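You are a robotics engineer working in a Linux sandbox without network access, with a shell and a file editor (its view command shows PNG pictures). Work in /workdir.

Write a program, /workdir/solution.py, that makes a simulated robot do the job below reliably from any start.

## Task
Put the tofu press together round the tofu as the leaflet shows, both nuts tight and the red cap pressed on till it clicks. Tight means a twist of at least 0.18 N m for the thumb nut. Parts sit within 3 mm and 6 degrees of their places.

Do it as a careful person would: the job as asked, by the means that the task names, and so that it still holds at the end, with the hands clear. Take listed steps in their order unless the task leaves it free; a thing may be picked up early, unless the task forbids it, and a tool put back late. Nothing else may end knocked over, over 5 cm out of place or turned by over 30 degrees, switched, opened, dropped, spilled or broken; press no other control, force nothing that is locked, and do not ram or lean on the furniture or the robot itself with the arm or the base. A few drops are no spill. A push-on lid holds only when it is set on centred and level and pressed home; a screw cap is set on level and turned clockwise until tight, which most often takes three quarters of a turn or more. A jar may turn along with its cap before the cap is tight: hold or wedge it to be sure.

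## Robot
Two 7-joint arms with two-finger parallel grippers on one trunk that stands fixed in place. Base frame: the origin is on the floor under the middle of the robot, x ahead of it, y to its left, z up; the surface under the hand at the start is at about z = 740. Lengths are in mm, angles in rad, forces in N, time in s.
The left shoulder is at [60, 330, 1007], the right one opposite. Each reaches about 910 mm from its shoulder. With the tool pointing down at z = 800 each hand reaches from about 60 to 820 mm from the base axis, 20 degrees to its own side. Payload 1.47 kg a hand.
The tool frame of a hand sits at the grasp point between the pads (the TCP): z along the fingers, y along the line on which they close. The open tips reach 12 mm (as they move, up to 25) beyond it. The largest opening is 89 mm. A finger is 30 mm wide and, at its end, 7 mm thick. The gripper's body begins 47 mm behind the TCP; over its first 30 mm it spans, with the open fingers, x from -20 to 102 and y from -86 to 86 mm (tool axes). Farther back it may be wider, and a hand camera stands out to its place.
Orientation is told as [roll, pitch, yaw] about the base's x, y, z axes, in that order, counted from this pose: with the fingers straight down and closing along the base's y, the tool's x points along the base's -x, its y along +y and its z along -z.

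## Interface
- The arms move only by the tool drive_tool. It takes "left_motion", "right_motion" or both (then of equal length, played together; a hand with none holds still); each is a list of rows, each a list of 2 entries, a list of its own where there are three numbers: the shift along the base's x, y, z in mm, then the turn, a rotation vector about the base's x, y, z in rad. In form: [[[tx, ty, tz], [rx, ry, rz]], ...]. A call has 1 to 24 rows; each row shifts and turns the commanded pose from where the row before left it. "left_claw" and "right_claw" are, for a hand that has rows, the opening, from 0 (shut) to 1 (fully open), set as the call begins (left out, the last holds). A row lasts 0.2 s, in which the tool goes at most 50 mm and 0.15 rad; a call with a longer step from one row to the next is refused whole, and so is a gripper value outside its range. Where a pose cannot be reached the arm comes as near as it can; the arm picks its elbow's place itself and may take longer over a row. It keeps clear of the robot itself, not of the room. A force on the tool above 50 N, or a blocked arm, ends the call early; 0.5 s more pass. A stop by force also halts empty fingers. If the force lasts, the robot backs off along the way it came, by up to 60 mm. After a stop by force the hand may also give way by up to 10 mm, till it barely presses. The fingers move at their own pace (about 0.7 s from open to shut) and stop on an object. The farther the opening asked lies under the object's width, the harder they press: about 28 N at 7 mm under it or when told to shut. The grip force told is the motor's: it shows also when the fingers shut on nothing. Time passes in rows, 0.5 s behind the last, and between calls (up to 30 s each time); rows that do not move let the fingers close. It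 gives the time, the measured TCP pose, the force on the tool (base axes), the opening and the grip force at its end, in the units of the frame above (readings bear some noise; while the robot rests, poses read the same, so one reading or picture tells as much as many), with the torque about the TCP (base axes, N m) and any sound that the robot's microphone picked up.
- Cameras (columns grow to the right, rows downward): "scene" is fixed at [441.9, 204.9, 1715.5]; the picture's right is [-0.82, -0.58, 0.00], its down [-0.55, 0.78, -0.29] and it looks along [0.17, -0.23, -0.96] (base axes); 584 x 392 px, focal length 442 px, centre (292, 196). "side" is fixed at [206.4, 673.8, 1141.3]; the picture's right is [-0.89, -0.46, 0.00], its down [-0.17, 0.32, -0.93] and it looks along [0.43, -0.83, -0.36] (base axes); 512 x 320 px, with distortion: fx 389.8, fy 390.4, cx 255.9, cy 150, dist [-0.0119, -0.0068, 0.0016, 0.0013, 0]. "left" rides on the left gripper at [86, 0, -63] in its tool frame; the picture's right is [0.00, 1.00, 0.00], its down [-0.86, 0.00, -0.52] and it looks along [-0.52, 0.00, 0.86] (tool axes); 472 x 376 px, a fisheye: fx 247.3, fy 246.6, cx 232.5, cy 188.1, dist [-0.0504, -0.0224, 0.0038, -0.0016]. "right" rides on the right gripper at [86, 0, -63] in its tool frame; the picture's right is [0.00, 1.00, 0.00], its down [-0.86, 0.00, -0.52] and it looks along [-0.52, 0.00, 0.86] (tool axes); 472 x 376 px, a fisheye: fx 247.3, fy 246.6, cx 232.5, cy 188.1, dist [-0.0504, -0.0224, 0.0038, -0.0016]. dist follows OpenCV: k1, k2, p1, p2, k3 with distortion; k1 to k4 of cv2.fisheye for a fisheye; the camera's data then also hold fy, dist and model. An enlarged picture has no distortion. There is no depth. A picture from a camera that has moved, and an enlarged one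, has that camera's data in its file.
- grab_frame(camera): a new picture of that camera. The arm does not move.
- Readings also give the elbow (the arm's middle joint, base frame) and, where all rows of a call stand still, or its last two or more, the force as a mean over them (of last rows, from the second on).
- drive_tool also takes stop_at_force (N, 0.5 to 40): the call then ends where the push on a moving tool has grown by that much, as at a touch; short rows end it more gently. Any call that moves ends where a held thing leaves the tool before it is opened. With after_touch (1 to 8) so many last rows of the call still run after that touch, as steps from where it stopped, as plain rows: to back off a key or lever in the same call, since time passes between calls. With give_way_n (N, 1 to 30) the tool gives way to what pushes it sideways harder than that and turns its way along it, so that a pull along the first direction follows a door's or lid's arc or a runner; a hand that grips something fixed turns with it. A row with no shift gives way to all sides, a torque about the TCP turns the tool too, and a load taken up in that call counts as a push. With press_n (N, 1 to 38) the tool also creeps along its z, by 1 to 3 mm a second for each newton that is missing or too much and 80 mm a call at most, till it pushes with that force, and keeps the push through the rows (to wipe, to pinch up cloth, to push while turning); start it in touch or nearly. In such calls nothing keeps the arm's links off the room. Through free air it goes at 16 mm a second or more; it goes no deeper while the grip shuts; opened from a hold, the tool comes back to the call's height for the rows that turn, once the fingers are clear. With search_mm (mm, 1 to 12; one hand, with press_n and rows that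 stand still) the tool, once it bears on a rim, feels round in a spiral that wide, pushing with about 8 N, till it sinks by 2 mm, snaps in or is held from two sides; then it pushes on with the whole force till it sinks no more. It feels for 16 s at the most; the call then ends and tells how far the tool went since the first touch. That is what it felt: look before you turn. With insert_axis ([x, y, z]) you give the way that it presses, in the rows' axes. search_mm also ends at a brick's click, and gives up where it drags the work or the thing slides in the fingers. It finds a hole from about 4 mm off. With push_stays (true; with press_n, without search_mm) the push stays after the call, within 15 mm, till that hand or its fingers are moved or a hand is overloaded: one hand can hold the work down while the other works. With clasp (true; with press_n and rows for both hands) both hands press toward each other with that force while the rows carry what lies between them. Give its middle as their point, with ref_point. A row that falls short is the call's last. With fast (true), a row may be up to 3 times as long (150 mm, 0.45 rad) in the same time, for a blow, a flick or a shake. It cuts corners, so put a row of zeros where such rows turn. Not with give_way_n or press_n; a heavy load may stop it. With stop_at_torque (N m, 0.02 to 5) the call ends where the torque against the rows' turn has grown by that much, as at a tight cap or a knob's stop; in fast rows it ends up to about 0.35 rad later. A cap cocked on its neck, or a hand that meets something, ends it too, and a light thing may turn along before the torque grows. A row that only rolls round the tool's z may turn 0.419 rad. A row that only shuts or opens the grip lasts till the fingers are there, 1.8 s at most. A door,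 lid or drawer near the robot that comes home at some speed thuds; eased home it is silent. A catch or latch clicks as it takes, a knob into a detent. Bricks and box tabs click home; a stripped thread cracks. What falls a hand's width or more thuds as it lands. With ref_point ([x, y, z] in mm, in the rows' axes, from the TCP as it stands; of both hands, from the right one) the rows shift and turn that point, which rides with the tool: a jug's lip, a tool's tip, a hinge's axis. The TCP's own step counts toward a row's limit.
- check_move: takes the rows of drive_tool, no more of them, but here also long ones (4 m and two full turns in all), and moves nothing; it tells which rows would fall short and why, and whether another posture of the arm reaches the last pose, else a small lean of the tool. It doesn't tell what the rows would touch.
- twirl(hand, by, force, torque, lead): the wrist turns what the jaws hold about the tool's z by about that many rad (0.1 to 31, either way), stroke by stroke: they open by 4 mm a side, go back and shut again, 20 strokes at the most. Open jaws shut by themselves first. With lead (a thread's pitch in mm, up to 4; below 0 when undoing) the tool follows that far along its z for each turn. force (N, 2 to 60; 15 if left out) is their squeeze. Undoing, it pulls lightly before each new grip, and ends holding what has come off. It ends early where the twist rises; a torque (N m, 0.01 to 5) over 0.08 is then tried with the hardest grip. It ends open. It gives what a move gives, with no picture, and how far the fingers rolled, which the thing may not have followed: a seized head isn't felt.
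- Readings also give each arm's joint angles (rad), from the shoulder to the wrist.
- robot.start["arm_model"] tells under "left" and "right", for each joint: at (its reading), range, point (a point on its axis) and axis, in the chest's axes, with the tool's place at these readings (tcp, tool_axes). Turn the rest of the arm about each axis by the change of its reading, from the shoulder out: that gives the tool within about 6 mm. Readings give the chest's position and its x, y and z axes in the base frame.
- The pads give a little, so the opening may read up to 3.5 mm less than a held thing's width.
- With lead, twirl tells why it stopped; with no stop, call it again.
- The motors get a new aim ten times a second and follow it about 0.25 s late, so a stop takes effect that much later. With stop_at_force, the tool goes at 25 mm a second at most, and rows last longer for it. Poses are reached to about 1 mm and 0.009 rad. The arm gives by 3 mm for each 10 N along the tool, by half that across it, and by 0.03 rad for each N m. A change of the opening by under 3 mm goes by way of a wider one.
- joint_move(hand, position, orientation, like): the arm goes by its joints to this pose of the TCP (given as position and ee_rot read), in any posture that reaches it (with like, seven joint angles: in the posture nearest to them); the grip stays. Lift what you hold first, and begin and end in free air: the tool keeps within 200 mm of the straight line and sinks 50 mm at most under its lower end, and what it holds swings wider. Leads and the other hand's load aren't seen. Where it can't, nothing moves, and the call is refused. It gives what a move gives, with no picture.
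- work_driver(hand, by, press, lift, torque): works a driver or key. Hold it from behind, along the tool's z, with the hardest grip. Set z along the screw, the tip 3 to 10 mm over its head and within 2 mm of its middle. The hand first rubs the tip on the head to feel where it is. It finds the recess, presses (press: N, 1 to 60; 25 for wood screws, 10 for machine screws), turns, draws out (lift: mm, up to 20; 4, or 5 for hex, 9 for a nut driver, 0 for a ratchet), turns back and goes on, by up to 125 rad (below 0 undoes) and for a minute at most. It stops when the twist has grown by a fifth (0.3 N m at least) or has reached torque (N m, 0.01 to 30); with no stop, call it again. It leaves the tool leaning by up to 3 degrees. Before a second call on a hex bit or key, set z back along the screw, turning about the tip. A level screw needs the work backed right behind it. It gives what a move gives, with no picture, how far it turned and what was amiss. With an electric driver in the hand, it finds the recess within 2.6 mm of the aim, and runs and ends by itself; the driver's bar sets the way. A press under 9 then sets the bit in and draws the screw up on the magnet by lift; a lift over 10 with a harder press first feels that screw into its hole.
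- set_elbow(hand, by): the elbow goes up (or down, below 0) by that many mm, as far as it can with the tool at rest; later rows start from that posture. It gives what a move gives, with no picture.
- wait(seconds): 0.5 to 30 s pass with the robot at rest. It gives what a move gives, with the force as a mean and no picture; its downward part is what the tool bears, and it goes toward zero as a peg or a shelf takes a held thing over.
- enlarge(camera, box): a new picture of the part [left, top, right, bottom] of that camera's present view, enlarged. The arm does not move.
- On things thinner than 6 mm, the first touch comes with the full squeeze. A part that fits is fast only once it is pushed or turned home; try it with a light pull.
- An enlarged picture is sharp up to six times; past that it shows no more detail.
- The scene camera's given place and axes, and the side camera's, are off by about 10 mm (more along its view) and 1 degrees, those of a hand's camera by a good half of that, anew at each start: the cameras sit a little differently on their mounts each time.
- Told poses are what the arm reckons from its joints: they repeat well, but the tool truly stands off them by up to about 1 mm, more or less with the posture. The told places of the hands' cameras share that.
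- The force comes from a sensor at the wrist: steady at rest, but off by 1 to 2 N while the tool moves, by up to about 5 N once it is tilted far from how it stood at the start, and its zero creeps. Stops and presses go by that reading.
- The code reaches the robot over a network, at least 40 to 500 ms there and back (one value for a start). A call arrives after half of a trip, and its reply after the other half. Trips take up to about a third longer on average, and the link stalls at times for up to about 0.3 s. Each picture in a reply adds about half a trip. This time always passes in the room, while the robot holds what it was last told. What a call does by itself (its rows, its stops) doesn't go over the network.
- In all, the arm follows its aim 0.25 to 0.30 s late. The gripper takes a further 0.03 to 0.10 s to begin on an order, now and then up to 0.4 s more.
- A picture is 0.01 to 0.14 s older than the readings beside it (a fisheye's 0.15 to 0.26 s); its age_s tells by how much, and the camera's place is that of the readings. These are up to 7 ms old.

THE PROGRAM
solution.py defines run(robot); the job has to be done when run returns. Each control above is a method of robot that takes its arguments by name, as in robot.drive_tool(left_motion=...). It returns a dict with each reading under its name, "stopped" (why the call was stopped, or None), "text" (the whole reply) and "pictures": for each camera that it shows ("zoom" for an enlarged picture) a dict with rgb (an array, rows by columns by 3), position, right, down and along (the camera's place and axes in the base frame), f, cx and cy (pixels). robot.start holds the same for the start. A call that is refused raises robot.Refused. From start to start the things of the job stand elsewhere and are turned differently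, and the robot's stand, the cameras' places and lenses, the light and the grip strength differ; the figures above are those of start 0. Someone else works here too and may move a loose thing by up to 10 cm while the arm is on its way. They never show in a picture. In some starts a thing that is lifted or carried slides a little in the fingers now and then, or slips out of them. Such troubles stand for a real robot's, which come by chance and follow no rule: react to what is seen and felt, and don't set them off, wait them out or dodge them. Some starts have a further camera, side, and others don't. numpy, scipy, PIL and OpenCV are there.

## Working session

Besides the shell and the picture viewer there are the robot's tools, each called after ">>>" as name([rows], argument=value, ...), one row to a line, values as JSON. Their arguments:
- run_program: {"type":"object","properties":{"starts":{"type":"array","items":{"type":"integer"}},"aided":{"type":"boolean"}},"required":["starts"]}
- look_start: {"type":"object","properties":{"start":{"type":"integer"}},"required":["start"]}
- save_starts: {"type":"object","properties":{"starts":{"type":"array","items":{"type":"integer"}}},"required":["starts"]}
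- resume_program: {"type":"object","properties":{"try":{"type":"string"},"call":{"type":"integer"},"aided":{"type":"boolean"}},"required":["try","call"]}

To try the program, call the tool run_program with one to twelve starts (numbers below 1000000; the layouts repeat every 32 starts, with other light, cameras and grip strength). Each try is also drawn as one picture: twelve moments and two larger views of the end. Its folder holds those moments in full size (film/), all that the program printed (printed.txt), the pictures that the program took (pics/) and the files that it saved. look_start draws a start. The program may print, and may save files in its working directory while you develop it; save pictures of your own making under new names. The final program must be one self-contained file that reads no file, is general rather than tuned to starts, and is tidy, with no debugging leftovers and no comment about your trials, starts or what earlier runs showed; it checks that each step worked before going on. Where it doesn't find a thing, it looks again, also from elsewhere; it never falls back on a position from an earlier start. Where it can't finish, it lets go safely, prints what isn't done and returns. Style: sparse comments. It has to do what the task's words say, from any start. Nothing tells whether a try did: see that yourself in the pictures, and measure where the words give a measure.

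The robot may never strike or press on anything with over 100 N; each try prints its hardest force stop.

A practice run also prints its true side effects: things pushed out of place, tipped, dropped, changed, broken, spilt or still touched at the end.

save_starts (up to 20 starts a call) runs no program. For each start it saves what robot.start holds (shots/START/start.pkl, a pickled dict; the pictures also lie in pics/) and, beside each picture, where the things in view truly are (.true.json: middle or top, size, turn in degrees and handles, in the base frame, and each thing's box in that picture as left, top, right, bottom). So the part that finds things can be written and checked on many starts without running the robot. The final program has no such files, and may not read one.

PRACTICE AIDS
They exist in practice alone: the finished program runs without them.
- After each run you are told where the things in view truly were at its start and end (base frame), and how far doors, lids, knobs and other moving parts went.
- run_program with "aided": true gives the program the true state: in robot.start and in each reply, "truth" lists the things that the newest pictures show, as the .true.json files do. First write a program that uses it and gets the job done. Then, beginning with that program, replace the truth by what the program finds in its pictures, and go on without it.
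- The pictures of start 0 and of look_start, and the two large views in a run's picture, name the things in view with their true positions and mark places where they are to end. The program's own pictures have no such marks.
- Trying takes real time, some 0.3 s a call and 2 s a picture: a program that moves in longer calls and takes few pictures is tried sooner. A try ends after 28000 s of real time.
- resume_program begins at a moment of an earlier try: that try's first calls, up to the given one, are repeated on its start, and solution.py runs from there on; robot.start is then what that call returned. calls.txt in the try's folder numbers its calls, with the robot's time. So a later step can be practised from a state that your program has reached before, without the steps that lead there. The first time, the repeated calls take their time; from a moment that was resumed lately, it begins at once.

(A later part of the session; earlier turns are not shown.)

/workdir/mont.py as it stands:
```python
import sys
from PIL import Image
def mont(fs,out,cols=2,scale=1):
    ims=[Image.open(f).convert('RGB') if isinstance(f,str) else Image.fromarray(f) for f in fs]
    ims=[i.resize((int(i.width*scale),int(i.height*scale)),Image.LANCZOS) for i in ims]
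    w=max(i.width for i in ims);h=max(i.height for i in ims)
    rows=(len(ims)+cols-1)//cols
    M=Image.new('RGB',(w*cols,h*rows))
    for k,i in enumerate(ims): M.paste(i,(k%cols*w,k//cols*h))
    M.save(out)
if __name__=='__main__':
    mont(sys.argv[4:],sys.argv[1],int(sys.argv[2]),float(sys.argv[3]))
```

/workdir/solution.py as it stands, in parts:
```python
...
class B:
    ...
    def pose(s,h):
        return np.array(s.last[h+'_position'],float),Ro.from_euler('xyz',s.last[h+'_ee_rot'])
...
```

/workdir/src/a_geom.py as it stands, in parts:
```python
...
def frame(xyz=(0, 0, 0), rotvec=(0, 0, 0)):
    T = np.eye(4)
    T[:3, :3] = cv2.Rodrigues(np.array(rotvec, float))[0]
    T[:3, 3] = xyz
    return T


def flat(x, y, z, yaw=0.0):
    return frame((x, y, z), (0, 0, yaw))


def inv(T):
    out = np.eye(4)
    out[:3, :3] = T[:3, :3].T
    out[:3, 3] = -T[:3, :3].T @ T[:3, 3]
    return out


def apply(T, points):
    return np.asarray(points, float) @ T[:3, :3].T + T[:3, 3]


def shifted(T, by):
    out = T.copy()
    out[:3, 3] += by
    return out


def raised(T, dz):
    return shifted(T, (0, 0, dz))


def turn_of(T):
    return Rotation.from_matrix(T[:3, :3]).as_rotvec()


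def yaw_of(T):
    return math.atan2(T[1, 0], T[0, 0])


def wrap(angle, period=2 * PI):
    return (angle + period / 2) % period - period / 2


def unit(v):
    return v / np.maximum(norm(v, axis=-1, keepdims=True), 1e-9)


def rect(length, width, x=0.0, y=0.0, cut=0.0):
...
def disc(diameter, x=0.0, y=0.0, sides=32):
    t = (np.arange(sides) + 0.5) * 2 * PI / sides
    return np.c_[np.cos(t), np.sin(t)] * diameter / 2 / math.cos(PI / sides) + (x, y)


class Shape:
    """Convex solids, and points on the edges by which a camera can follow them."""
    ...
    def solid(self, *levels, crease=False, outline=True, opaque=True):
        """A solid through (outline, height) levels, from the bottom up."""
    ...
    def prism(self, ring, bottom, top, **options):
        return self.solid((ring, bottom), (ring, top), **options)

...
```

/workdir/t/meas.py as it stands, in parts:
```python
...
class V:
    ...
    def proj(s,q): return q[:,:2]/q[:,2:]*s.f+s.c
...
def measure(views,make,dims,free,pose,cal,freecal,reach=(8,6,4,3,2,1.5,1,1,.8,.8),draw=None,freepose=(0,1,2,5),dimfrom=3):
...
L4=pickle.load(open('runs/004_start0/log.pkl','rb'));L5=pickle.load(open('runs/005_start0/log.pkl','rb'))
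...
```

View /workdir/t/a.png

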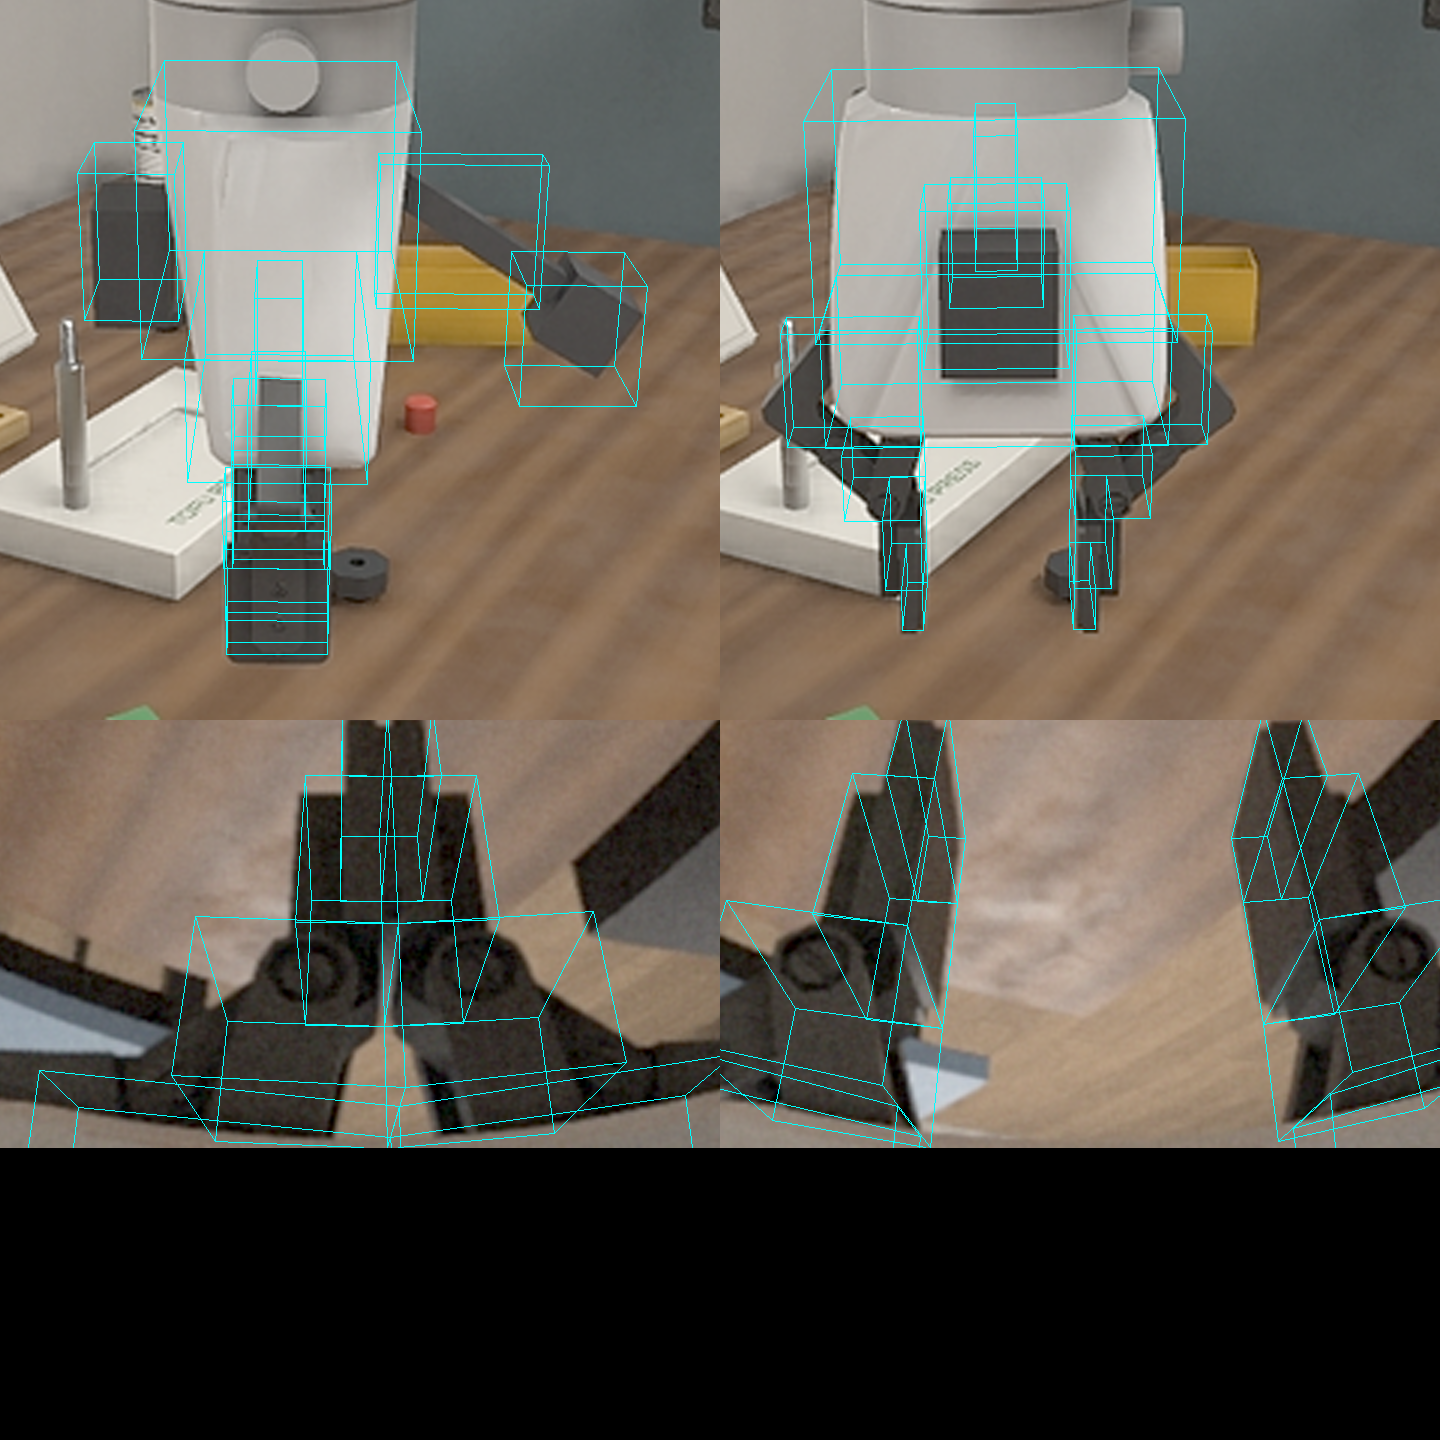

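```bash
cd /workdir; cat > t/head.py <<'E'
import math,cv2,pickle,time,numpy as np
from numpy.linalg import norm
from scipy.spatial.transform import Rotation
PI=math.pi;UP=np.array([0,0,1.])
np.set_printoptions(precision=2,suppress=True,linewidth=150)
E
cat > t/arm0.py <<'E'
DOWN=np.diag([-1.,1,-1,1]);STILL=[[0,0,0],[0,0,0]];WIDE=88.9
def tip(w): return 55*math.cos(math.asin((w/2-9)/55))-30
def split(T):
    z=T[:3,2];swing=unit(np.cross(-UP,z))*math.acos(np.clip(-z[2],-1,1))
    return swing,yaw_of(frame(rotvec=-swing)@T@DOWN)
def join(p,swing,yaw): return frame(p,swing)@flat(0,0,0,yaw)@DOWN
LOG=[]
class Arm:
    def __init__(s,robot,name):
        s.robot=robot;s.name=name;s.side=1 if name=='left' else -1;s.read(robot.start);s.aim=s.pose.copy();s.lens=None
    def read(s,r):
        n=s.name;s.reply=r
        s.pose=frame(r[n+'_position'],Rotation.from_euler('xyz',r[n+'_ee_rot']).as_rotvec())@DOWN
        s.force=np.array(r[n+'_wrist_force']);s.moment=np.array(r[n+'_moment']);s.width=r[n+'_width'];s.squeeze=r[n+'_grasp_force'];s.joints=r[n+'_joint angles']
    def tell(s,tag):
        r=s.reply
        extra=[l for l in r['text'].split('\n') if not l.startswith(('left_','right_','chest','time_s','left joints','right joints'))]
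        print(f"{r['time_s']:.0f}",tag,s.pose[:3,3],'F',s.force,'M',s.moment,'w',s.width,s.squeeze,*extra)
    def drive(s,rows,width=None,tag='',**o):
        if width is not None:o[s.name+'_claw']=float(np.clip(width/WIDE,0,1))
        rows=[[[float(v) for v in a] for a in r] for r in rows]
        r=s.robot.drive_tool(**{s.name+'_motion':rows},**o);s.read(r)
        for d,w in rows:
            s.aim[:3,:3]=frame(rotvec=w)[:3,:3]@s.aim[:3,:3];s.aim[:3,3]+=d
        if r['stopped'] or 'press_n' in o or 'give_way_n' in o: s.aim=s.pose.copy()
        if tag or r['stopped']:s.tell(tag)
        return r
    def go(s,T,step=45,rest=0,tag='',**o):
        s0,y0=split(s.aim);s1,y1=split(T);p0=s.aim[:3,3].copy();p1=T[:3,3]
        az=lambda p:math.atan2(p[1]-330*s.side,p[0]-60)
        c=az(p0)+s.side*(s.joints[6]+PI);y0=c+wrap(y0-c);c=az(p1)+s.side*(PI-.1);y1=c+wrap(y1-c)
        n=max(1,math.ceil(norm(p1-p0)/step),math.ceil((abs(y1-y0)+norm(s1-s0))/.145))
        P=[join(p0+(p1-p0)*t,s0+(s1-s0)*t,y0+(y1-y0)*t) for t in np.linspace(0,1,n+1)]
        rows=[[b[:3,3]-a[:3,3],turn_of(b@inv(a))] for a,b in zip(P,P[1:])]+[STILL]*rest
        for i in range(0,len(rows),24):
            r=s.drive(rows[i:i+24],**o)
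            if r['stopped']:break
        if tag or norm(s.pose[:3,3]-p1)>2:s.tell(tag+f' err {s.pose[:3,3]-p1}')
        return r
    def trim(s,T):
        for i in range(6):
            e=T[:3,3]-s.pose[:3,3]
            if norm(e[:2])<.4:break
            s.drive([[e*.7,turn_of(T@inv(s.pose))*.7],STILL,STILL])
        print('trim',i,e)
    def grip(s,w,tag='grip'): return s.drive([STILL],w,tag)
    def shot(s,tag,box=(96,80,376,340)):
        r=s.robot.enlarge(camera=s.name,box=list(box))
        LOG.append(dict(cam=s.name,pic=r['pictures']['zoom'],tag=tag,state={k:v for k,v in s.reply.items() if k not in('pictures','arm_model')},truth=r.get('truth')))
        pickle.dump(LOG,open('log.pkl','wb'))
        for t in r.get('truth') or []:
            if tag in t['name'] or t['name']=='press base':print('   T',t['name'],t['centre'],t['yaw'],t['tilt'],t['foot_top_z'])
def hold(x,ztip,w,tilt=0,yaw=0):
    # camera on the part's +x side when yaw=0; lowest finger corner at ztip
    z=ztip+tip(w)*math.cos(tilt)+16*abs(math.sin(tilt))
    return flat(0,0,0,yaw)@frame((x,0,z),(0,-tilt,0))@flat(0,0,0,PI)@DOWN
E
cat t/head.py src/a_geom.py t/arm0.py > solution.py; cat >> solution.py <<'E'
def run(robot):
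    L,R=Arm(robot,'left'),Arm(robot,'right');rad=math.radians
    park=lambda a:(a.go(join([420,300*a.side,1000],np.zeros(3),2*a.side)),a.go(join([300,520*a.side,1020],np.zeros(3),2*a.side)))
    def up(T,z=960): return raised(T,z-T[2,3])
    BL=flat(645.1,-29.2,740,rad(-89.9));BR=flat(644.9,-30.4,740.8,rad(-90.15))
    park(L)
    G=hold(0,5,20);P=flat(557.2,-185.4,740.8,rad(90))@G
    R.go(up(P),width=45);R.go(raised(P,30));R.go(P,stop_at_force=5,rest=2,tag='at cap');R.trim(P);R.grip(13);R.shot('cap')
    Q=BR@flat(52,-42,30,rad(-120))@G
    R.go(up(P,930));R.go(up(Q,930));R.go(raised(Q,25),stop_at_force=5,rest=2);R.shot('cap');R.go(raised(Q,13),rest=2);R.trim(raised(Q,13))
    for z in range(11,-6,-1):
        R.drive([[[0,0,-1],[0,0,0]],STILL,STILL],tag=f'cap {z}')
        if R.force[2]>30:break
    R.shot('cap');R.drive([[[0,0,R.force[2]*.3],[0,0,0]],STILL]);R.grip(40);R.go(up(Q,930));R.shot('cap');park(R)
    # grid
    G=hold(14,7,49,rad(20));P=flat(537.2,242.1,740,rad(59.9))@G
    L.go(up(P),width=70);L.go(raised(P,30));L.go(P,stop_at_force=5,rest=2,tag='at grid');L.grip(42);L.shot('grid')
    Q=BL@flat(0,8,25)@G
    L.go(up(P,930));L.go(up(Q,930));L.go(raised(Q,25),stop_at_force=5,rest=2,tag='over');L.shot('grid');L.go(raised(Q,8),rest=2);L.trim(raised(Q,8))
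    L.go(raised(L.aim,-14),step=2,stop_at_force=4,tag='grid down');L.drive([STILL]*3,tag='rest');L.grip(60);L.go(up(Q,930),rest=2,tag='up');L.shot('grid')
    # tofu
    G=hold(0,10,45,rad(15));P=flat(707.4,241.3,744,rad(-90.9))@G
    L.go(up(P),width=70);L.go(raised(P,40));L.go(P,stop_at_force=5,rest=2,tag='at tofu');L.trim(P)
    for w in(50,46,45,44.5,44,43.5,43):
        L.grip(w,f'ask {w}');L.drive([STILL]*2,tag='then')
        if L.squeeze>3.5:break
    L.shot('tofu b')
    Q=BL@flat(0,8,41)@G
    L.go(up(P,940),step=25,rest=3,tag='lifted');L.go(up(Q,940));L.go(raised(Q,25),stop_at_force=5,rest=2,tag='over');L.shot('tofu b');L.go(raised(Q,4),rest=2);L.trim(raised(Q,4))
    L.go(raised(L.aim,-8),step=1,stop_at_force=2,tag='tofu down');L.drive([STILL]*3,tag='rest');L.grip(60);L.go(up(Q,930),rest=2);L.shot('tofu b');park(L)
    # mould
    G=hold(0,35,58,rad(10));P=flat(607.4,-365.2,740.8,rad(25))@G
    R.go(up(P),width=80);R.go(raised(P,40));R.go(P,stop_at_force=5,rest=2,tag='at mould');R.grip(52);R.shot('mould')
    Q=BR@flat(0,8,30,PI)@G
    R.go(up(P,965));R.go(up(Q,965));R.go(raised(Q,65),stop_at_force=5,rest=2,tag='over');R.shot('mould',(60,40,412,360));R.go(raised(Q,51),rest=2);R.trim(raised(Q,51))
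    R.go(raised(R.aim,-56),step=3,stop_at_force=4,tag='mould down');R.drive([STILL]*3,tag='rest');R.grip(70);R.go(up(Q,940),rest=2);R.shot('mould')
    # plate
    G=hold(0,17,24,rad(0));P=flat(678,-242.2,740.8,rad(13.1))@G
    R.go(up(P),width=50);R.go(raised(P,30));R.go(P,stop_at_force=5,rest=2,tag='at plate');R.grip(17);R.shot('plate')
    Q=BR@flat(0,8,77,PI)@G
    R.go(up(P,945));R.go(up(Q,945));R.go(raised(Q,30),stop_at_force=5,rest=2,tag='over');R.shot('plate');R.go(raised(Q,14),rest=2);R.trim(raised(Q,14))
    R.go(raised(R.aim,-19),step=2,stop_at_force=3,tag='plate down');R.drive([STILL]*3,tag='rest');R.grip(36);R.go(up(Q,940),rest=2);R.shot('plate')
    print(' '*2000)
E
```

```text
(no output)
```

>>> run_program(starts=[0], aided=true)

```text
start 0: the program ran to its end; ended at 231 s after 129 calls; force stops 0; side effects: none; picture: runs/006_start0/film.png
truly, at the start (base frame, mm): press base middle [645.0, -30.0, 807.0], turned -90.0 degrees; drain grid middle [537.0, 242.0, 748.0], turned 60.0 degrees; firm tofu block middle [707.0, 241.0, 762.0], turned -91.0 degrees; tofu mould middle [608.0, -365.0, 769.0], turned 25.0 degrees; press plate middle [678.0, -241.0, 757.0], turned 13.0 degrees; cross bar middle [792.0, 43.0, 748.0], turned 86.0 degrees; thumb nut middle [503.0, 26.0, 749.0], turned -142.0 degrees; thumb nut middle [799.0, -270.0, 749.0], turned -136.0 degrees; spout cap middle [557.0, -185.0, 750.0], turned -173.0 degrees; tofu dish middle [707.0, 241.0, 745.0], turned -88.0 degrees
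truly, at the end (base frame, mm): press base middle [645.0, -30.0, 807.0], turned -90.0 degrees; drain grid middle [653.0, -29.0, 772.0], turned -90.0 degrees; firm tofu block middle [653.0, -29.0, 798.0], turned -90.0 degrees; tofu mould middle [653.0, -29.0, 799.0], turned 90.0 degrees; press plate middle [653.0, -28.0, 833.0], turned 90.0 degrees; cross bar middle [792.0, 43.0, 748.0], turned 86.0 degrees; thumb nut middle [503.0, 26.0, 749.0], turned -142.0 degrees; thumb nut middle [799.0, -270.0, 749.0], turned -136.0 degrees; spout cap middle [613.0, -102.0, 780.0], turned 69.0 degrees; leaflet middle [949.0, 17.0, 873.0], turned -86.0 degrees; tofu dish middle [707.0, 241.0, 745.0], turned -88.0 degrees
 F [0.2 0.2 1.4] M [-0.01  0.01  0.  ] w 24.2 27.3 stopped in row 10 (right hand): the force on the tool changed by as much as was asked; the commanded pose now lies on the row's line, as far along as the tool got
228 rest [653.1 -29.8 858.9] F [-0.2  0.3  1.3] M [ 0.03 -0.01  0.  ] w 24.2 27.5
229 grip [653.  -29.8 858.8] F [-0.2  0.3  0.7] M [-0.04 -0.03  0.  ] w 35.9 0.1
   T press base [645.0, -30.0, 807.0] -90.0 0 [740.0, 875.0]
   T press plate [653.0, -28.0, 833.0] 90.0 0 [816.0, 850.0]
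```

```bash
cd /workdir; cut -c1-230 runs/006_start0/printed.txt | sed 's/  */ /g'; python3 - <<'E'
import pickle
from mont import mont
L=pickle.load(open('runs/006_start0/log.pkl','rb'))
mont([l['pic']['rgb'] for l in L if l is not L[2]],'t/a.png',6,0.7)
E
```

```text
14 at cap err [-0.1 -0.3 0.21] [ 557.1 -185.7 771. ] F [0. 0.1 0.1] M [-0.01 -0.01 -0.01] w 45.2 0.2
trim 0 [ 0.1 0.3 -0.21]
16 grip [ 557.1 -185.8 771. ] F [-0.2 -0.1 0. ] M [ 0.02 -0.05 0. ] w 19.9 24.6
 T press base [645.0, -30.0, 807.0] -90.0 0 [740.0, 875.0]
 T spout cap [557.0, -185.0, 750.0] -173.0 0 [740.0, 760.0]
 T press base [645.0, -30.0, 807.0] -90.0 0 [740.0, 875.0]
 T spout cap [602.0, -82.0, 806.0] -113.0 0 [796.0, 816.0]
trim 0 [ 0.06 0.11 -0.71]
30 cap 11 [602.7 -82.6 813.3] F [-0.1 0.1 0.1] M [-0.02 -0.03 -0.01] w 19.9 24.6
32 cap 10 [602.7 -82.4 812.4] F [-0.3 -0.2 0.2] M [ 0.04 -0.05 0. ] w 19.9 24.3
33 cap 9 [602.7 -82.4 811.4] F [-0.3 -0.3 0.3] M [ 0.04 -0.05 -0.01] w 19.9 24.4
35 cap 8 [602.9 -82.4 811. ] F [ 0. -0.3 1.6] M [ 0.02 -0.02 -0.01] w 19.9 24.5
36 cap 7 [602.9 -82.4 811. ] F [-0.6 -0.6 2.8] M [ 0.02 -0.04 0. ] w 19.9 25.0
37 cap 6 [602.9 -82.3 811. ] F [-1. -1. 4.7] M [-0.01 0.02 0. ] w 19.9 25.0
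39 cap 5 [603.1 -82.2 810.9] F [-1.7 -1.8 6.3] M [0.03 0.04 0. ] w 19.9 24.5
40 cap 4 [603.5 -82.1 810.6] F [-1.7 -1.8 7.5] M [-0.01 0.05 0. ] w 19.5 24.1
42 cap 3 [603.7 -82.1 810.5] F [-1. -1.1 8.6] M [-0.02 0. 0. ] w 19.5 24.2
43 cap 2 [604.1 -81.8 810.1] F [-0.6 -1.1 9.6] M [-0.06 0.04 0. ] w 19.5 24.6
44 cap 1 [604.3 -81.7 809.9] F [ 0.4 -0.5 10.8] M [-0.04 0.03 -0.01] w 19.9 24.2
46 cap 0 [604.6 -81.7 809.5] F [ 0.5 -0.7 10.7] M [-0.04 0.06 -0.01] w 19.9 24.3
47 cap -1 [605.5 -82.2 808.7] F [ 0.1 -1.5 11.6] M [-0.03 0.03 0.01] w 19.9 24.1
49 cap -2 [605.7 -82.3 808.6] F [-0.1 -2.1 12.8] M [-0.1 0.06 0. ] w 19.9 23.8
50 cap -3 [605.9 -82.6 808.1] F [-0.4 -2.4 13.5] M [-0.12 0.02 0.01] w 19.9 24.5
52 cap -4 [605.9 -82.7 807.8] F [ 1.1 -2.9 15.3] M [-0.11 0.06 0.01] w 19.5 24.0
53 cap -5 [605.9 -83. 807.6] F [ 0.9 -3. 15.2] M [-0.11 0.05 0.01] w 19.5 24.0
 T press base [645.0, -30.0, 807.0] -90.0 0 [740.0, 875.0]
 T spout cap [606.0, -82.0, 788.0] -107.0 18 [775.0, 801.0]
56 grip [605.2 -83.3 807.8] F [-0.1 -0.2 0.3] M [ 0.03 -0.03 -0.02] w 40.2 0.1
 T press base [645.0, -30.0, 807.0] -90.0 0 [740.0, 875.0]
 T spout cap [617.0, -91.0, 780.0] -111.0 90 [766.0, 794.0]
72 at grid err [ 0.58 -0.41 0.93] [544.8 253.8 774.8] F [-0.3 0.6 0.1] M [-0.09 -0.05 -0.03] w 69.8 0.0
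74 grip [544.7 253.8 775. ] F [-0.1 0.6 0.4] M [-0.09 -0.01 -0.02] w 49.1 27.5
 T press base [645.0, -30.0, 807.0] -90.0 0 [740.0, 875.0]
 T drain grid [538.0, 241.0, 748.0] 60.0 0 [740.0, 756.0]
87 over err [ 0.18 -0.01 0.73] [653.3 -43.2 824.6] F [ 1. -0.2 -0.7] M [ 0.02 0.14 -0.03] w 49.1 27.2
 T press base [645.0, -30.0, 807.0] -90.0 0 [740.0, 875.0]
 T drain grid [653.0, -29.0, 798.0] -90.0 0 [790.0, 806.0]
trim 0 [-0.18 -0.09 -0.63]
92 [653.4 -43.5 798.9] F [ 0.8 -0.9 0.7] M [ 0.09 0.18 -0.01] w 49.1 27.2 stopped in row 7 (left hand): the force on the tool changed by as much as was asked; the commanded pose now lies on the row's line, as far along as the t
92 grid down err [ 0.28 -0.31 6.03] [653.4 -43.5 798.9] F [ 0.8 -0.9 0.7] M [ 0.09 0.18 -0.01] w 49.1 27.2 stopped in row 7 (left hand): the force on the tool changed by as much as was asked; the commanded pose now lies on the 
93 rest [653.4 -43.5 798.9] F [ 0.8 -0.7 0.4] M [ 0.12 0.16 -0.01] w 49.1 27.4
94 grip [653.4 -43.5 798.8] F [ 1.1 -0.8 0.3] M [ 0.13 0.17 -0.03] w 60.5 0.0
96 up err [-0.72 0.69 -0.2 ] [652.4 -42.5 929.8] F [ 1.1 -0.3 0.1] M [ 0.05 0.16 -0.04] w 60.5 0.1
 T press base [645.0, -30.0, 807.0] -90.0 0 [740.0, 875.0]
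 T drain grid [653.0, -29.0, 772.0] -90.0 0 [764.0, 780.0]
104 at tofu err [ 0.5 -0.2 0.54] [707.9 241.1 781.2] F [ 0.9 -0.6 0.2] M [ 0.09 0.14 -0.03] w 69.4 0.0
trim 2 [ 0.2 -0.2 0.06]
108 ask 50 [707.2 241.5 780.6] F [ 1. -0.4 0.1] M [ 0.05 0.16 -0.03] w 49.5 0.1
109 then [707.2 241.5 780.6] F [ 0.8 -0.4 0.1] M [ 0.06 0.12 -0.02] w 49.5 0.1
111 ask 46 [707.2 241.5 780.6] F [0.7 0. 0.1] M [-0.01 0.11 -0.01] w 45.6 0.0
112 then [707.2 241.5 780.6] F [ 0.7 -0.5 0. ] M [ 0.06 0.12 -0.02] w 45.6 0.0
113 ask 45 [707.2 241.5 780.6] F [ 0.6 -0.4 -0.1] M [ 0.05 0.11 -0.02] w 45.6 0.1
114 then [707.2 241.5 780.6] F [ 0.9 -0.5 0. ] M [ 0.06 0.14 -0.02] w 45.6 0.2
116 ask 44.5 [707.2 241.5 780.6] F [ 0.3 -0.5 0.1] M [ 0.07 0.09 -0.01] w 44.9 1.2
117 then [707.2 241.5 780.6] F [ 0.8 -0.7 0.3] M [ 0.11 0.16 -0.03] w 44.9 0.6
118 ask 44 [707.2 241.5 780.6] F [ 1. -0.5 0.3] M [ 0.08 0.17 -0.02] w 44.9 1.0
119 then [707.2 241.5 780.6] F [ 0.6 -0.4 0.1] M [ 0.05 0.11 -0.02] w 44.9 0.5
121 ask 43.5 [707.3 241.7 780.8] F [1. 0. 0.6] M [ 0.07 0.17 -0.06] w 43.3 25.1
122 then [707.7 240.9 780.6] F [ 0.7 -0.4 0.3] M [0.04 0.1 0. ] w 44.9 2.7 stopped in row 1 (left hand): the held thing left the tool; the commanded pose is now the measured one
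124 ask 43 [707.7 241. 780.7] F [ 0.8 -0.2 0.3] M [ 0.02 0.12 -0.01] w 44.5 5.5
125 then [707.7 241. 780.7] F [ 0.7 -0.1 0.2] M [ 0. 0.12 -0.01] w 44.5 5.7
 T press base [645.0, -30.0, 807.0] -90.0 0 [740.0, 875.0]
 T firm tofu block [708.0, 241.0, 762.0] -91.0 0 [744.0, 780.0]
128 lifted err [0.3 0.6 0.1] [707.7 241.9 940.1] F [ 0.9 -0.1 -1.6] M [ 0.02 0.14 -0.02] w 44.5 5.4
136 over err [ 0. 0.39 -0.06] [653.1 -28.8 842.6] F [ 0.8 -0.2 -1.7] M [0.03 0.13 0. ] w 44.5 5.4
 T press base [645.0, -30.0, 807.0] -90.0 0 [740.0, 875.0]
 T firm tofu block [653.0, -28.0, 824.0] -90.0 0 [806.0, 842.0]
trim 4 [ 0.2 0.11 -0.04]
146 [653. -29.5 816.6] F [ 0.5 -0.4 -0.1] M [-0.04 0.05 0.02] w 44.5 5.6 stopped in row 8 (left hand): the force on the tool changed by as much as was asked; the commanded pose now lies on the row's line, as far along as the t
146 tofu down err [-0.38 0.49 2.69] [653. -29.5 816.6] F [ 0.5 -0.4 -0.1] M [-0.04 0.05 0.02] w 44.5 5.6 stopped in row 8 (left hand): the force on the tool changed by as much as was asked; the commanded pose now lies on the 
148 rest [653. -29.5 816.6] F [ 0.5 -0.4 -0.3] M [-0.06 0.08 0.01] w 44.5 5.3
149 grip [653. -29.4 816.6] F [ 0.1 -0.6 0.2] M [0.09 0.04 0.02] w 60.1 0.0
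 T press base [645.0, -30.0, 807.0] -90.0 0 [740.0, 875.0]
 T firm tofu block [653.0, -29.0, 798.0] -90.0 0 [780.0, 816.0]
164 at mould err [-0.3 -0.1 0.81] [ 607.1 -365.3 800.3] F [ 0.6 -0.1 -0.1] M [0.01 0.07 0. ] w 80.0 0.1
166 grip [ 607.2 -365.4 800.7] F [0.3 0. 0.2] M [-0.01 0.03 -0.02] w 58.1 18.9
 T press base [645.0, -30.0, 807.0] -90.0 0 [740.0, 875.0]
 T tofu mould [608.0, -364.0, 769.0] 25.0 0 [740.0, 798.0]
176 over err [-0.9 -0.08 0.91] [652. -30.5 895.4] F [-0.4 0. -0.4] M [-0.02 -0.08 -0.03] w 58.1 19.2
 T press base [645.0, -30.0, 807.0] -90.0 0 [740.0, 875.0]
 T tofu mould [651.0, -29.0, 864.0] 90.0 0 [835.0, 894.0]
trim 5 [0.2 0.38 0.39]
191 [653. -30.3 830.6] F [-0.2 -0.3 0.5] M [-0.1 -0.11 0.01] w 58.1 19.3 stopped in row 19 (right hand): the force on the tool changed by as much as was asked; the commanded pose now lies on the row's line, as far along as th
191 mould down err [-0.39 -0.56 6.36] [653. -30.3 830.6] F [-0.2 -0.3 0.5] M [-0.1 -0.11 0.01] w 58.1 19.3 stopped in row 19 (right hand): the force on the tool changed by as much as was asked; the commanded pose now lies on 
193 rest [653.1 -30.3 830.6] F [-0.5 -0.4 0.4] M [-0.01 -0.09 -0.01] w 58.1 18.7
194 grip [652.5 -29.3 830.3] F [-0.5 0. 0.5] M [-0.01 -0.09 -0.03] w 70.6 0.1
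 T press base [645.0, -30.0, 807.0] -90.0 0 [740.0, 875.0]
 T tofu mould [653.0, -29.0, 799.0] 90.0 0 [770.0, 828.0]
203 at plate err [-0.2 -0.1 -0.22] [ 677.8 -242.3 782.5] F [0.2 0. 0.3] M [-0.01 0.01 -0.01] w 50.3 0.2
205 grip [ 677.9 -242.3 782.8] F [0.2 0.4 0.1] M [-0.05 0.01 -0.01] w 24.2 26.7
 T press base [645.0, -30.0, 807.0] -90.0 0 [740.0, 875.0]
 T press plate [678.0, -241.0, 757.0] 13.0 0 [740.0, 774.0]
213 over err [-0.2 0.12 -0.02] [652.7 -30.3 889.7] F [ 0.2 0.3 -0.9] M [-0.05 0.01 0. ] w 24.2 27.8
 T press base [645.0, -30.0, 807.0] -90.0 0 [740.0, 875.0]
 T press plate [652.0, -29.0, 864.0] 90.0 0 [847.0, 881.0]
trim 5 [0.5 0.28 0.12]
226 [653.2 -29.8 858.9] F [0.2 0.2 1.4] M [-0.01 0.01 0. ] w 24.2 27.3 stopped in row 10 (right hand): the force on the tool changed by as much as was asked; the commanded pose now lies on the row's line, as far along as the t
226 plate down err [0.23 0.78 4.18] [653.2 -29.8 858.9] F [0.2 0.2 1.4] M [-0.01 0.01 0. ] w 24.2 27.3 stopped in row 10 (right hand): the force on the tool changed by as much as was asked; the commanded pose now lies on the ro
228 rest [653.1 -29.8 858.9] F [-0.2 0.3 1.3] M [ 0.03 -0.01 0. ] w 24.2 27.5
229 grip [653. -29.8 858.8] F [-0.2 0.3 0.7] M [-0.04 -0.03 0. ] w 35.9 0.1
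 T press base [645.0, -30.0, 807.0] -90.0 0 [740.0, 875.0]
 T press plate [653.0, -28.0, 833.0] 90.0 0 [816.0, 850.0]
 
```

View /workdir/t/a.png

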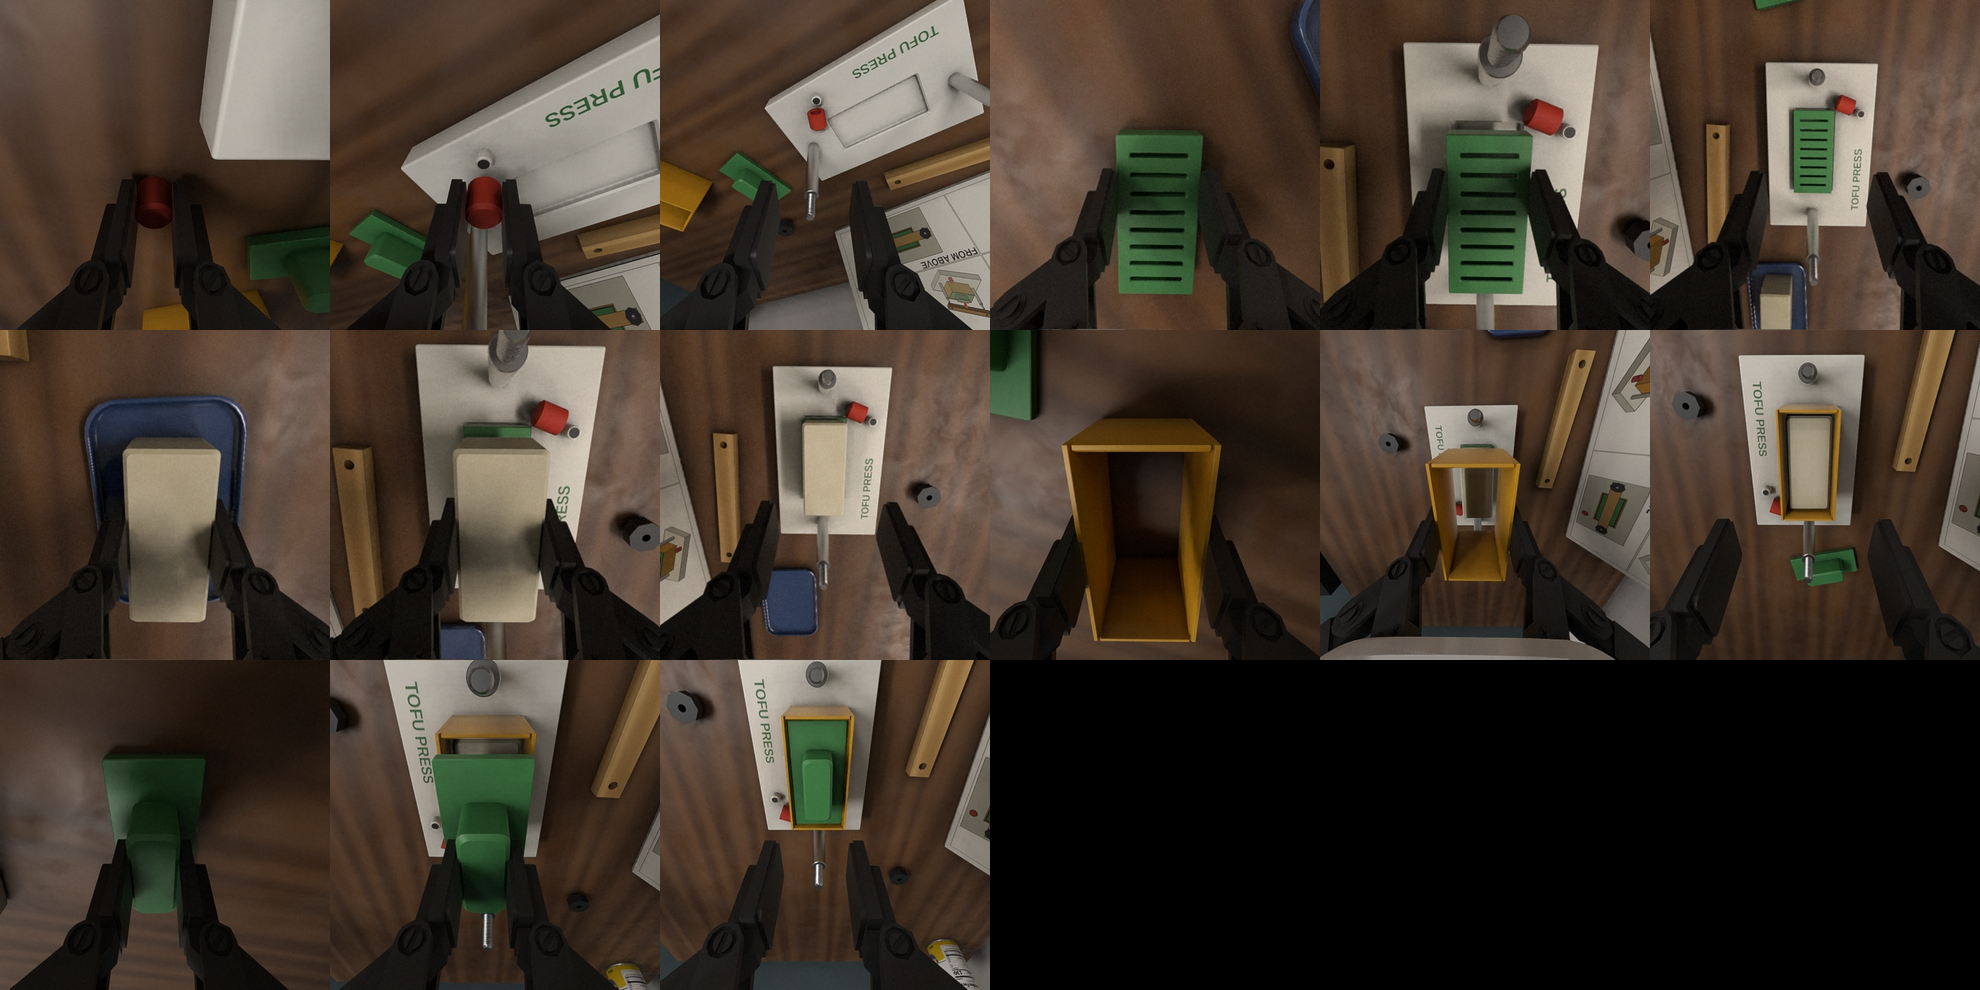

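```bash
cd /workdir; sed -n 12,22p runs/006_start0/calls.txt | tr '\n' ';'; cat > t/meas3.py <<'E'
import sys,io,contextlib;sys.path.insert(0,'t')
from meas import *
cal=pickle.load(open('t/cal1.pkl','rb'))
L6=pickle.load(open('runs/006_start0/log.pkl','rb'))
def cb(L,W,z0,z1,c,s=None,**k): return (s or Shape()).solid((rect(L-2*c,W-2*c,cut=c*.3),z0),(rect(L,W,cut=c),z0+c),(rect(L,W,cut=c),z1-c),(rect(L-2*c,W-2*c,cut=c*.3),z1),**k)
def base(L,W,H,c,px,py,pd,sh,sd,top):
    s=cb(L,W,0,H,c)
    for k in(-1,1):
        s.prism(disc(pd,k*px,py,16),H,sh).prism(disc(sd,k*px,py,16),sh,top)
    return s
d=dict(L=219.8,W=134.8,H=30,c=1.1,px=88,py=8,pd=13.8,sh=111,sd=7.9,top=134.5)
A=np.zeros((3,3));b=np.zeros(3);rays=[]
for l in [l for l in L4+L5 if l['tag']=='base']+[L6[i] for i in(4,5,7,8)]:
    v=V(l)
    with contextlib.redirect_stdout(io.StringIO()):
        P,_,_=measure([v],base,d,[],flat(645,-30,740,-PI/2),cal,False,reach=(3,2,1.5,1,1),freepose=range(6))
    T=inv(v.T@frame(cal[v.hand][:3],cal[v.hand][3:]/1000))@P
    q=apply(T,[[52,-42,40]]);u=v.proj(q)[0];sc=v.f/q[0,2]
    g=v.img.mean(2);yy,xx=np.mgrid[:472,:472]
    for k in range(3):
        m=np.hypot(xx-u[0],yy-u[1])<4*sc;lo,hi=g[m].min(),g[m].max()
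        w=np.clip((lo+.45*(hi-lo)-g)/(.25*(hi-lo)),0,1)*m;u=np.array([(w*xx).sum(),(w*yy).sum()])/w.sum()
    o=inv(T)[:3,3];r=unit(inv(T)[:3,:3]@np.r_[(u-v.c)/v.f,1]);rays.append((o,r))
    print(v.hand,P[:3,3],np.degrees(turn_of(P@flat(0,0,0,PI/2))),(o+r*(40-o[2])/r[2])[:2])
    Q=np.eye(3)-np.outer(r,r);A+=Q;b+=Q@o
print(np.linalg.solve(A,b))
E
python3 t/meas3.py
```

```text
12 28.9 s drive_tool;13 30.4 s drive_tool;14 31.8 s drive_tool;15 33.2 s drive_tool;16 34.6 s drive_tool;17 36.0 s drive_tool;18 37.4 s drive_tool;19 38.8 s drive_tool;20 40.2 s drive_tool;21 41.6 s drive_tool;22 43.0 s drive_tool;left [645.76 -29.24 739.12] [ 0.08 -0.06  0.19] [ 50.28 -48.13]
left [645.26 -29.11 739.32] [-0.06 -0.07  0.09] [ 50.36 -47.86]
left [645.   -28.93 739.3 ] [-0.05  0.16  0.16] [ 51.73 -40.42]
left [645.17 -29.41 739.33] [ 0.09 -0.1   0.05] [ 49.79 -39.53]
left [645.07 -29.35 739.54] [ 0.2  -0.04  0.06] [ 48.47 -39.44]
left [645.15 -29.42 738.99] [-0.02  0.05  0.12] [ 50.37 -48.06]
left [645.12 -29.24 739.42] [0.14 0.02 0.11] [ 50.3  -47.97]
left [645.   -29.23 739.55] [0.12 0.03 0.12] [ 50.39 -47.74]
right [645.66 -30.48 740.49] [-0.09 -0.19 -0.26] [ 50.55 -48.08]
right [644.99 -30.56 740.77] [-0.01 -0.04 -0.12] [ 50.23 -47.54]
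right [644.87 -30.7  740.76] [-0.09  0.05 -0.09] [ 47.85 -39.6 ]
right [644.89 -30.35 740.77] [ 0.05  0.1  -0.11] [ 50.1  -39.61]
right [644.56 -30.37 740.44] [-0.18  0.2   0.02] [ 49.69 -38.12]
right [644.81 -30.43 740.72] [-0.02  0.12 -0.18] [ 50.82 -40.47]
right [644.81 -30.15 740.73] [ 0.04  0.11 -0.1 ] [ 52.32 -40.08]
right [644.8  -30.37 740.67] [ 0.03  0.11 -0.12] [ 53.33 -41.08]
numpy/_core/fromnumeric.py:3860: RuntimeWarning: Mean of empty slice.
  return _methods._mean(a, axis=axis, dtype=dtype,
numpy/_core/_methods.py:144: RuntimeWarning: invalid value encountered in scalar divide
  ret = ret.dtype.type(ret / rcount)
Traceback (most recent call last):
  File "/workdir/t/meas3.py", line 21, in <module>
    m=np.hypot(xx-u[0],yy-u[1])<4*sc;lo,hi=g[m].min(),g[m].max()
                                           ~~~~~~~~^^
ValueError: zero-size array to reduction operation minimum which has no identity
```

```bash
cd /workdir; sed -i 's/\[\[52,-42,40\]\]/[[50,-48,40]]/; s/+\[L6\[i\] for i in(4,5,7,8)\]//' t/meas3.py; python3 t/meas3.py | cut -c1-100 | awk '{print $(NF-2),$(NF-1),$NF}' | tr '\n' ';'
cat t/head.py src/a_geom.py t/arm0.py > solution.py; cat >> solution.py <<'E'
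def run(robot):
    L,R=Arm(robot,'left'),Arm(robot,'right');rad=math.radians
    def up(T,z=960): return raised(T,z-T[2,3])
    BL=flat(645.1,-29.2,740,rad(-89.9));BR=flat(644.9,-30.4,740.8,rad(-90.15))
    G=hold(0,5,20)
    Q=BR@flat(50,-48,30,rad(-120))@G
    R.go(raised(Q,13),rest=2);R.trim(raised(Q,13))
    R.go(raised(R.aim,-13),step=1,stop_at_force=3,tag='touch')
    for f in(4,8,12,16,20,25,30):
        r=R.drive([STILL]*5,press_n=f,tag=f'press {f}')
        print({k:v for k,v in r.items() if not k.startswith(('left_','right_','chest','text','truth'))})
        if 'click' in r['text']:break
    R.shot('cap')
    R.drive([[[0,0,1],[0,0,0]]]*2+[STILL]*2,tag='pull');R.drive([[[0,0,-1],[0,0,0]]]*2,tag='back')
    R.grip(40);R.go(up(Q,900));R.shot('cap')
E
```

```text
[ 50.29 -48.15];[ 50.26 -47.97];50.09 -48.2 ];50.25 -48.2 ];[ 50.27 -48.13];[ 50.35 -48.13];[ 50.29 -48.01];[ 50.33 -47.94];[ 50.56 -48.09];[ 50.39 -48.11];[ 50.23 -48.14];[ 50.27 -48.08];[ 50.34 -48.33];[ 50.3 -48.04];[ 50.12 -48.18];[ 50.09 -48.08];-48.09 40.2 ];
```

>>> resume_program(try="006_start0", call=12, aided=true)

```text
start 0: the program ran to its end; ended at 59 s after 19 calls; force stops 0; side effects: none; picture: runs/007_start0/film.png
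truly, at the start (base frame, mm): press base middle [645.0, -30.0, 807.0], turned -90.0 degrees; drain grid middle [537.0, 242.0, 748.0], turned 60.0 degrees; firm tofu block middle [707.0, 241.0, 762.0], turned -91.0 degrees; tofu mould middle [608.0, -365.0, 769.0], turned 25.0 degrees; press plate middle [678.0, -241.0, 757.0], turned 13.0 degrees; cross bar middle [792.0, 43.0, 748.0], turned 86.0 degrees; thumb nut middle [503.0, 26.0, 749.0], turned -142.0 degrees; thumb nut middle [799.0, -270.0, 749.0], turned -136.0 degrees; spout cap middle [557.0, -185.0, 750.0], turned -173.0 degrees; tofu dish middle [707.0, 241.0, 745.0], turned -88.0 degrees
truly, at the end (base frame, mm): press base middle [645.0, -30.0, 807.0], turned -90.0 degrees; drain grid middle [537.0, 242.0, 748.0], turned 60.0 degrees; firm tofu block middle [707.0, 241.0, 762.0], turned -91.0 degrees; tofu mould middle [608.0, -365.0, 769.0], turned 25.0 degrees; press plate middle [678.0, -241.0, 757.0], turned 13.0 degrees; cross bar middle [792.0, 43.0, 748.0], turned 86.0 degrees; thumb nut middle [503.0, 26.0, 749.0], turned -142.0 degrees; thumb nut middle [799.0, -270.0, 749.0], turned -136.0 degrees; spout cap middle [597.0, -80.0, 780.0], turned -109.0 degrees; leaflet middle [949.0, 17.0, 873.0], turned -86.0 degrees; tofu dish middle [707.0, 241.0, 745.0], turned -88.0 degrees
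 ] M [-0.03 -0.07 -0.01] w 19.9 24.7 stopped in row 8 (right hand): the force on the tool changed by as much as was asked; the commanded pose now lies on the row's line, as far along as the tool got
38 touch err [ 1.01 -0.27  8.11] [597.2 -80.4 808.6] F [ 0.3 -0.3  0. ] M [-0.03 -0.07 -0.01] w 19.9 24.7 stopped in row 8 (right hand): the force on the tool changed by as much as was asked; the commanded pose now lies on the row's line, as far along as the tool got
40 press 4 [597.1 -80.3 803.4] F [ 1.9 -1.4  0.7] M [-0.02 -0.11 -0.02] w 19.9 24.4
{'stopped': None, 'time_s': 40.2, "right joints allow a turn about the tool's z of": [5.76, -1.396], 'pictures': {}}
42 press 8 [597.6 -80.1 801.9] F [-0.6 -2.7  8.9] M [-0.04 -0.03 -0.02] w 19.9 24.9
{'stopped': None, 'time_s': 42.0, "right joints allow a turn about the tool's z of": [5.76, -1.396], 'pictures': {}}
44 press 12 [597.3 -80.7 800.8] F [-1.3 -4.3 11.1] M [-0.13  0.01 -0.02] w 19.9 25.0 heard: snap
{'stopped': None, 'time_s': 43.9, "right joints allow a turn about the tool's z of": [5.76, -1.396], 'heard': 'snap', 'pictures': {}}
46 press 16 [597.3 -80.6 800.8] F [-3.2 -5.6 15.9] M [-0.14  0.07 -0.03] w 19.5 24.1
{'stopped': None, 'time_s': 45.7, "right joints allow a turn about the tool's z of": [5.76, -1.396], 'pictures': {}}
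48 press 20 [597.5 -80.7 798.9] F [-4.2 -6.5 18. ] M [-0.1   0.04 -0.03] w 19.5 24.7
{'stopped': None, 'time_s': 47.6, "right joints allow a turn about the tool's z of": [5.76, -1.396], 'pictures': {}}
49 press 25 [598.1 -80.7 795.1] F [-7.2 -8.7 25.3] M [-0.13  0.18 -0.05] w 19.5 24.8
{'stopped': None, 'time_s': 49.4, "right joints allow a turn about the tool's z of": [5.76, -1.396], 'pictures': {}}
51 press 30 [598.2 -80.7 795.1] F [ -9.6 -10.3  31. ] M [-0.18  0.25 -0.06] w 19.5 24.1
{'stopped': None, 'time_s': 51.2, "right joints allow a turn about the tool's z of": [5.76, -1.396], 'pictures': {}}
   T press base [645.0, -30.0, 807.0] -90.0 0 [740.0, 875.0]
   T spout cap [597.0, -80.0, 780.0] -110.0 0 [770.0, 790.0]
53 pull [598.1 -80.7 795.1] F [-7.9 -9.  27.5] M [-0.12  0.26 -0.03] w 19.5 24.4
54 back [598.2 -80.7 795.1] F [-8.9 -9.8 29.2] M [-0.14  0.27 -0.03] w 19.5 24.1
57 grip [597.8 -80.6 795.1] F [-0.4  0.   0.2] M [ 0.   -0.07 -0.02] w 39.8 0.0
58  err [ -2.57   0.27 -15.7 ] [594.2 -80.  884.3] F [-0.1  0.1  0.5] M [ 0.   -0.02 -0.01] w 39.8 0.1
   T press base [645.0, -30.0, 807.0] -90.0 0 [740.0, 875.0]
   T spout cap [597.0, -80.0, 780.0] -109.0 0 [770.0, 790.0]
```

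```bash
cd /workdir; sed -i "s/\*extra)/*[e[:150].replace('the force on the tool changed by as much as was asked; the commanded pose now lies on the row','FORCE')[:400 if 'FORCE' not in e else 40] if e.startswith('stopped') else e for e in extra])/" t/arm0.py
cat t/head.py src/a_geom.py t/arm0.py > solution.py; cat >> solution.py <<'E'
def run(robot):
    L,R=Arm(robot,'left'),Arm(robot,'right');rad=math.radians
    park=lambda a:(a.go(join([420,300*a.side,1000],np.zeros(3),2*a.side)),a.go(join([300,520*a.side,1020],np.zeros(3),2*a.side)))
    def up(T,z=960): return raised(T,z-T[2,3])
    BL=flat(645.1,-29.2,739.5,rad(-89.9))
    park(R)
    G=hold(0,3,26,rad(20));O=flat(792.5,42.7,739.5,rad(85.9-180))
    roll=frame((0,-13,0))@frame(rotvec=(rad(16),0,0))@frame((0,13,0))
    P=raised(O@roll@G,2)
    print(P[:3,2])
    L.go(shifted(P,[-80,30,150]),width=42);L.go(P@flat(0,0,-30),tag='pre');L.go(P,stop_at_force=5,rest=2,tag='at bar');L.grip(19);L.shot('bar',(20,10,452,370))
    L.go(shifted(P,[-10,0,40]),rest=2);L.go(shifted(P,[-40,0,160]),rest=2,tag='lifted');L.shot('bar',(20,10,452,370))
    L.shot('bar',(120,60,352,370))
    Q=BL@flat(0,8,111)@G
    L.go(raised(Q,40),rest=2,tag='over');L.shot('bar',(120,60,352,370));L.go(raised(Q,27),rest=2);L.trim(raised(Q,27));L.shot('bar',(120,60,352,370))
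    print(' '*2000)
E
```

```text
(no output)
```

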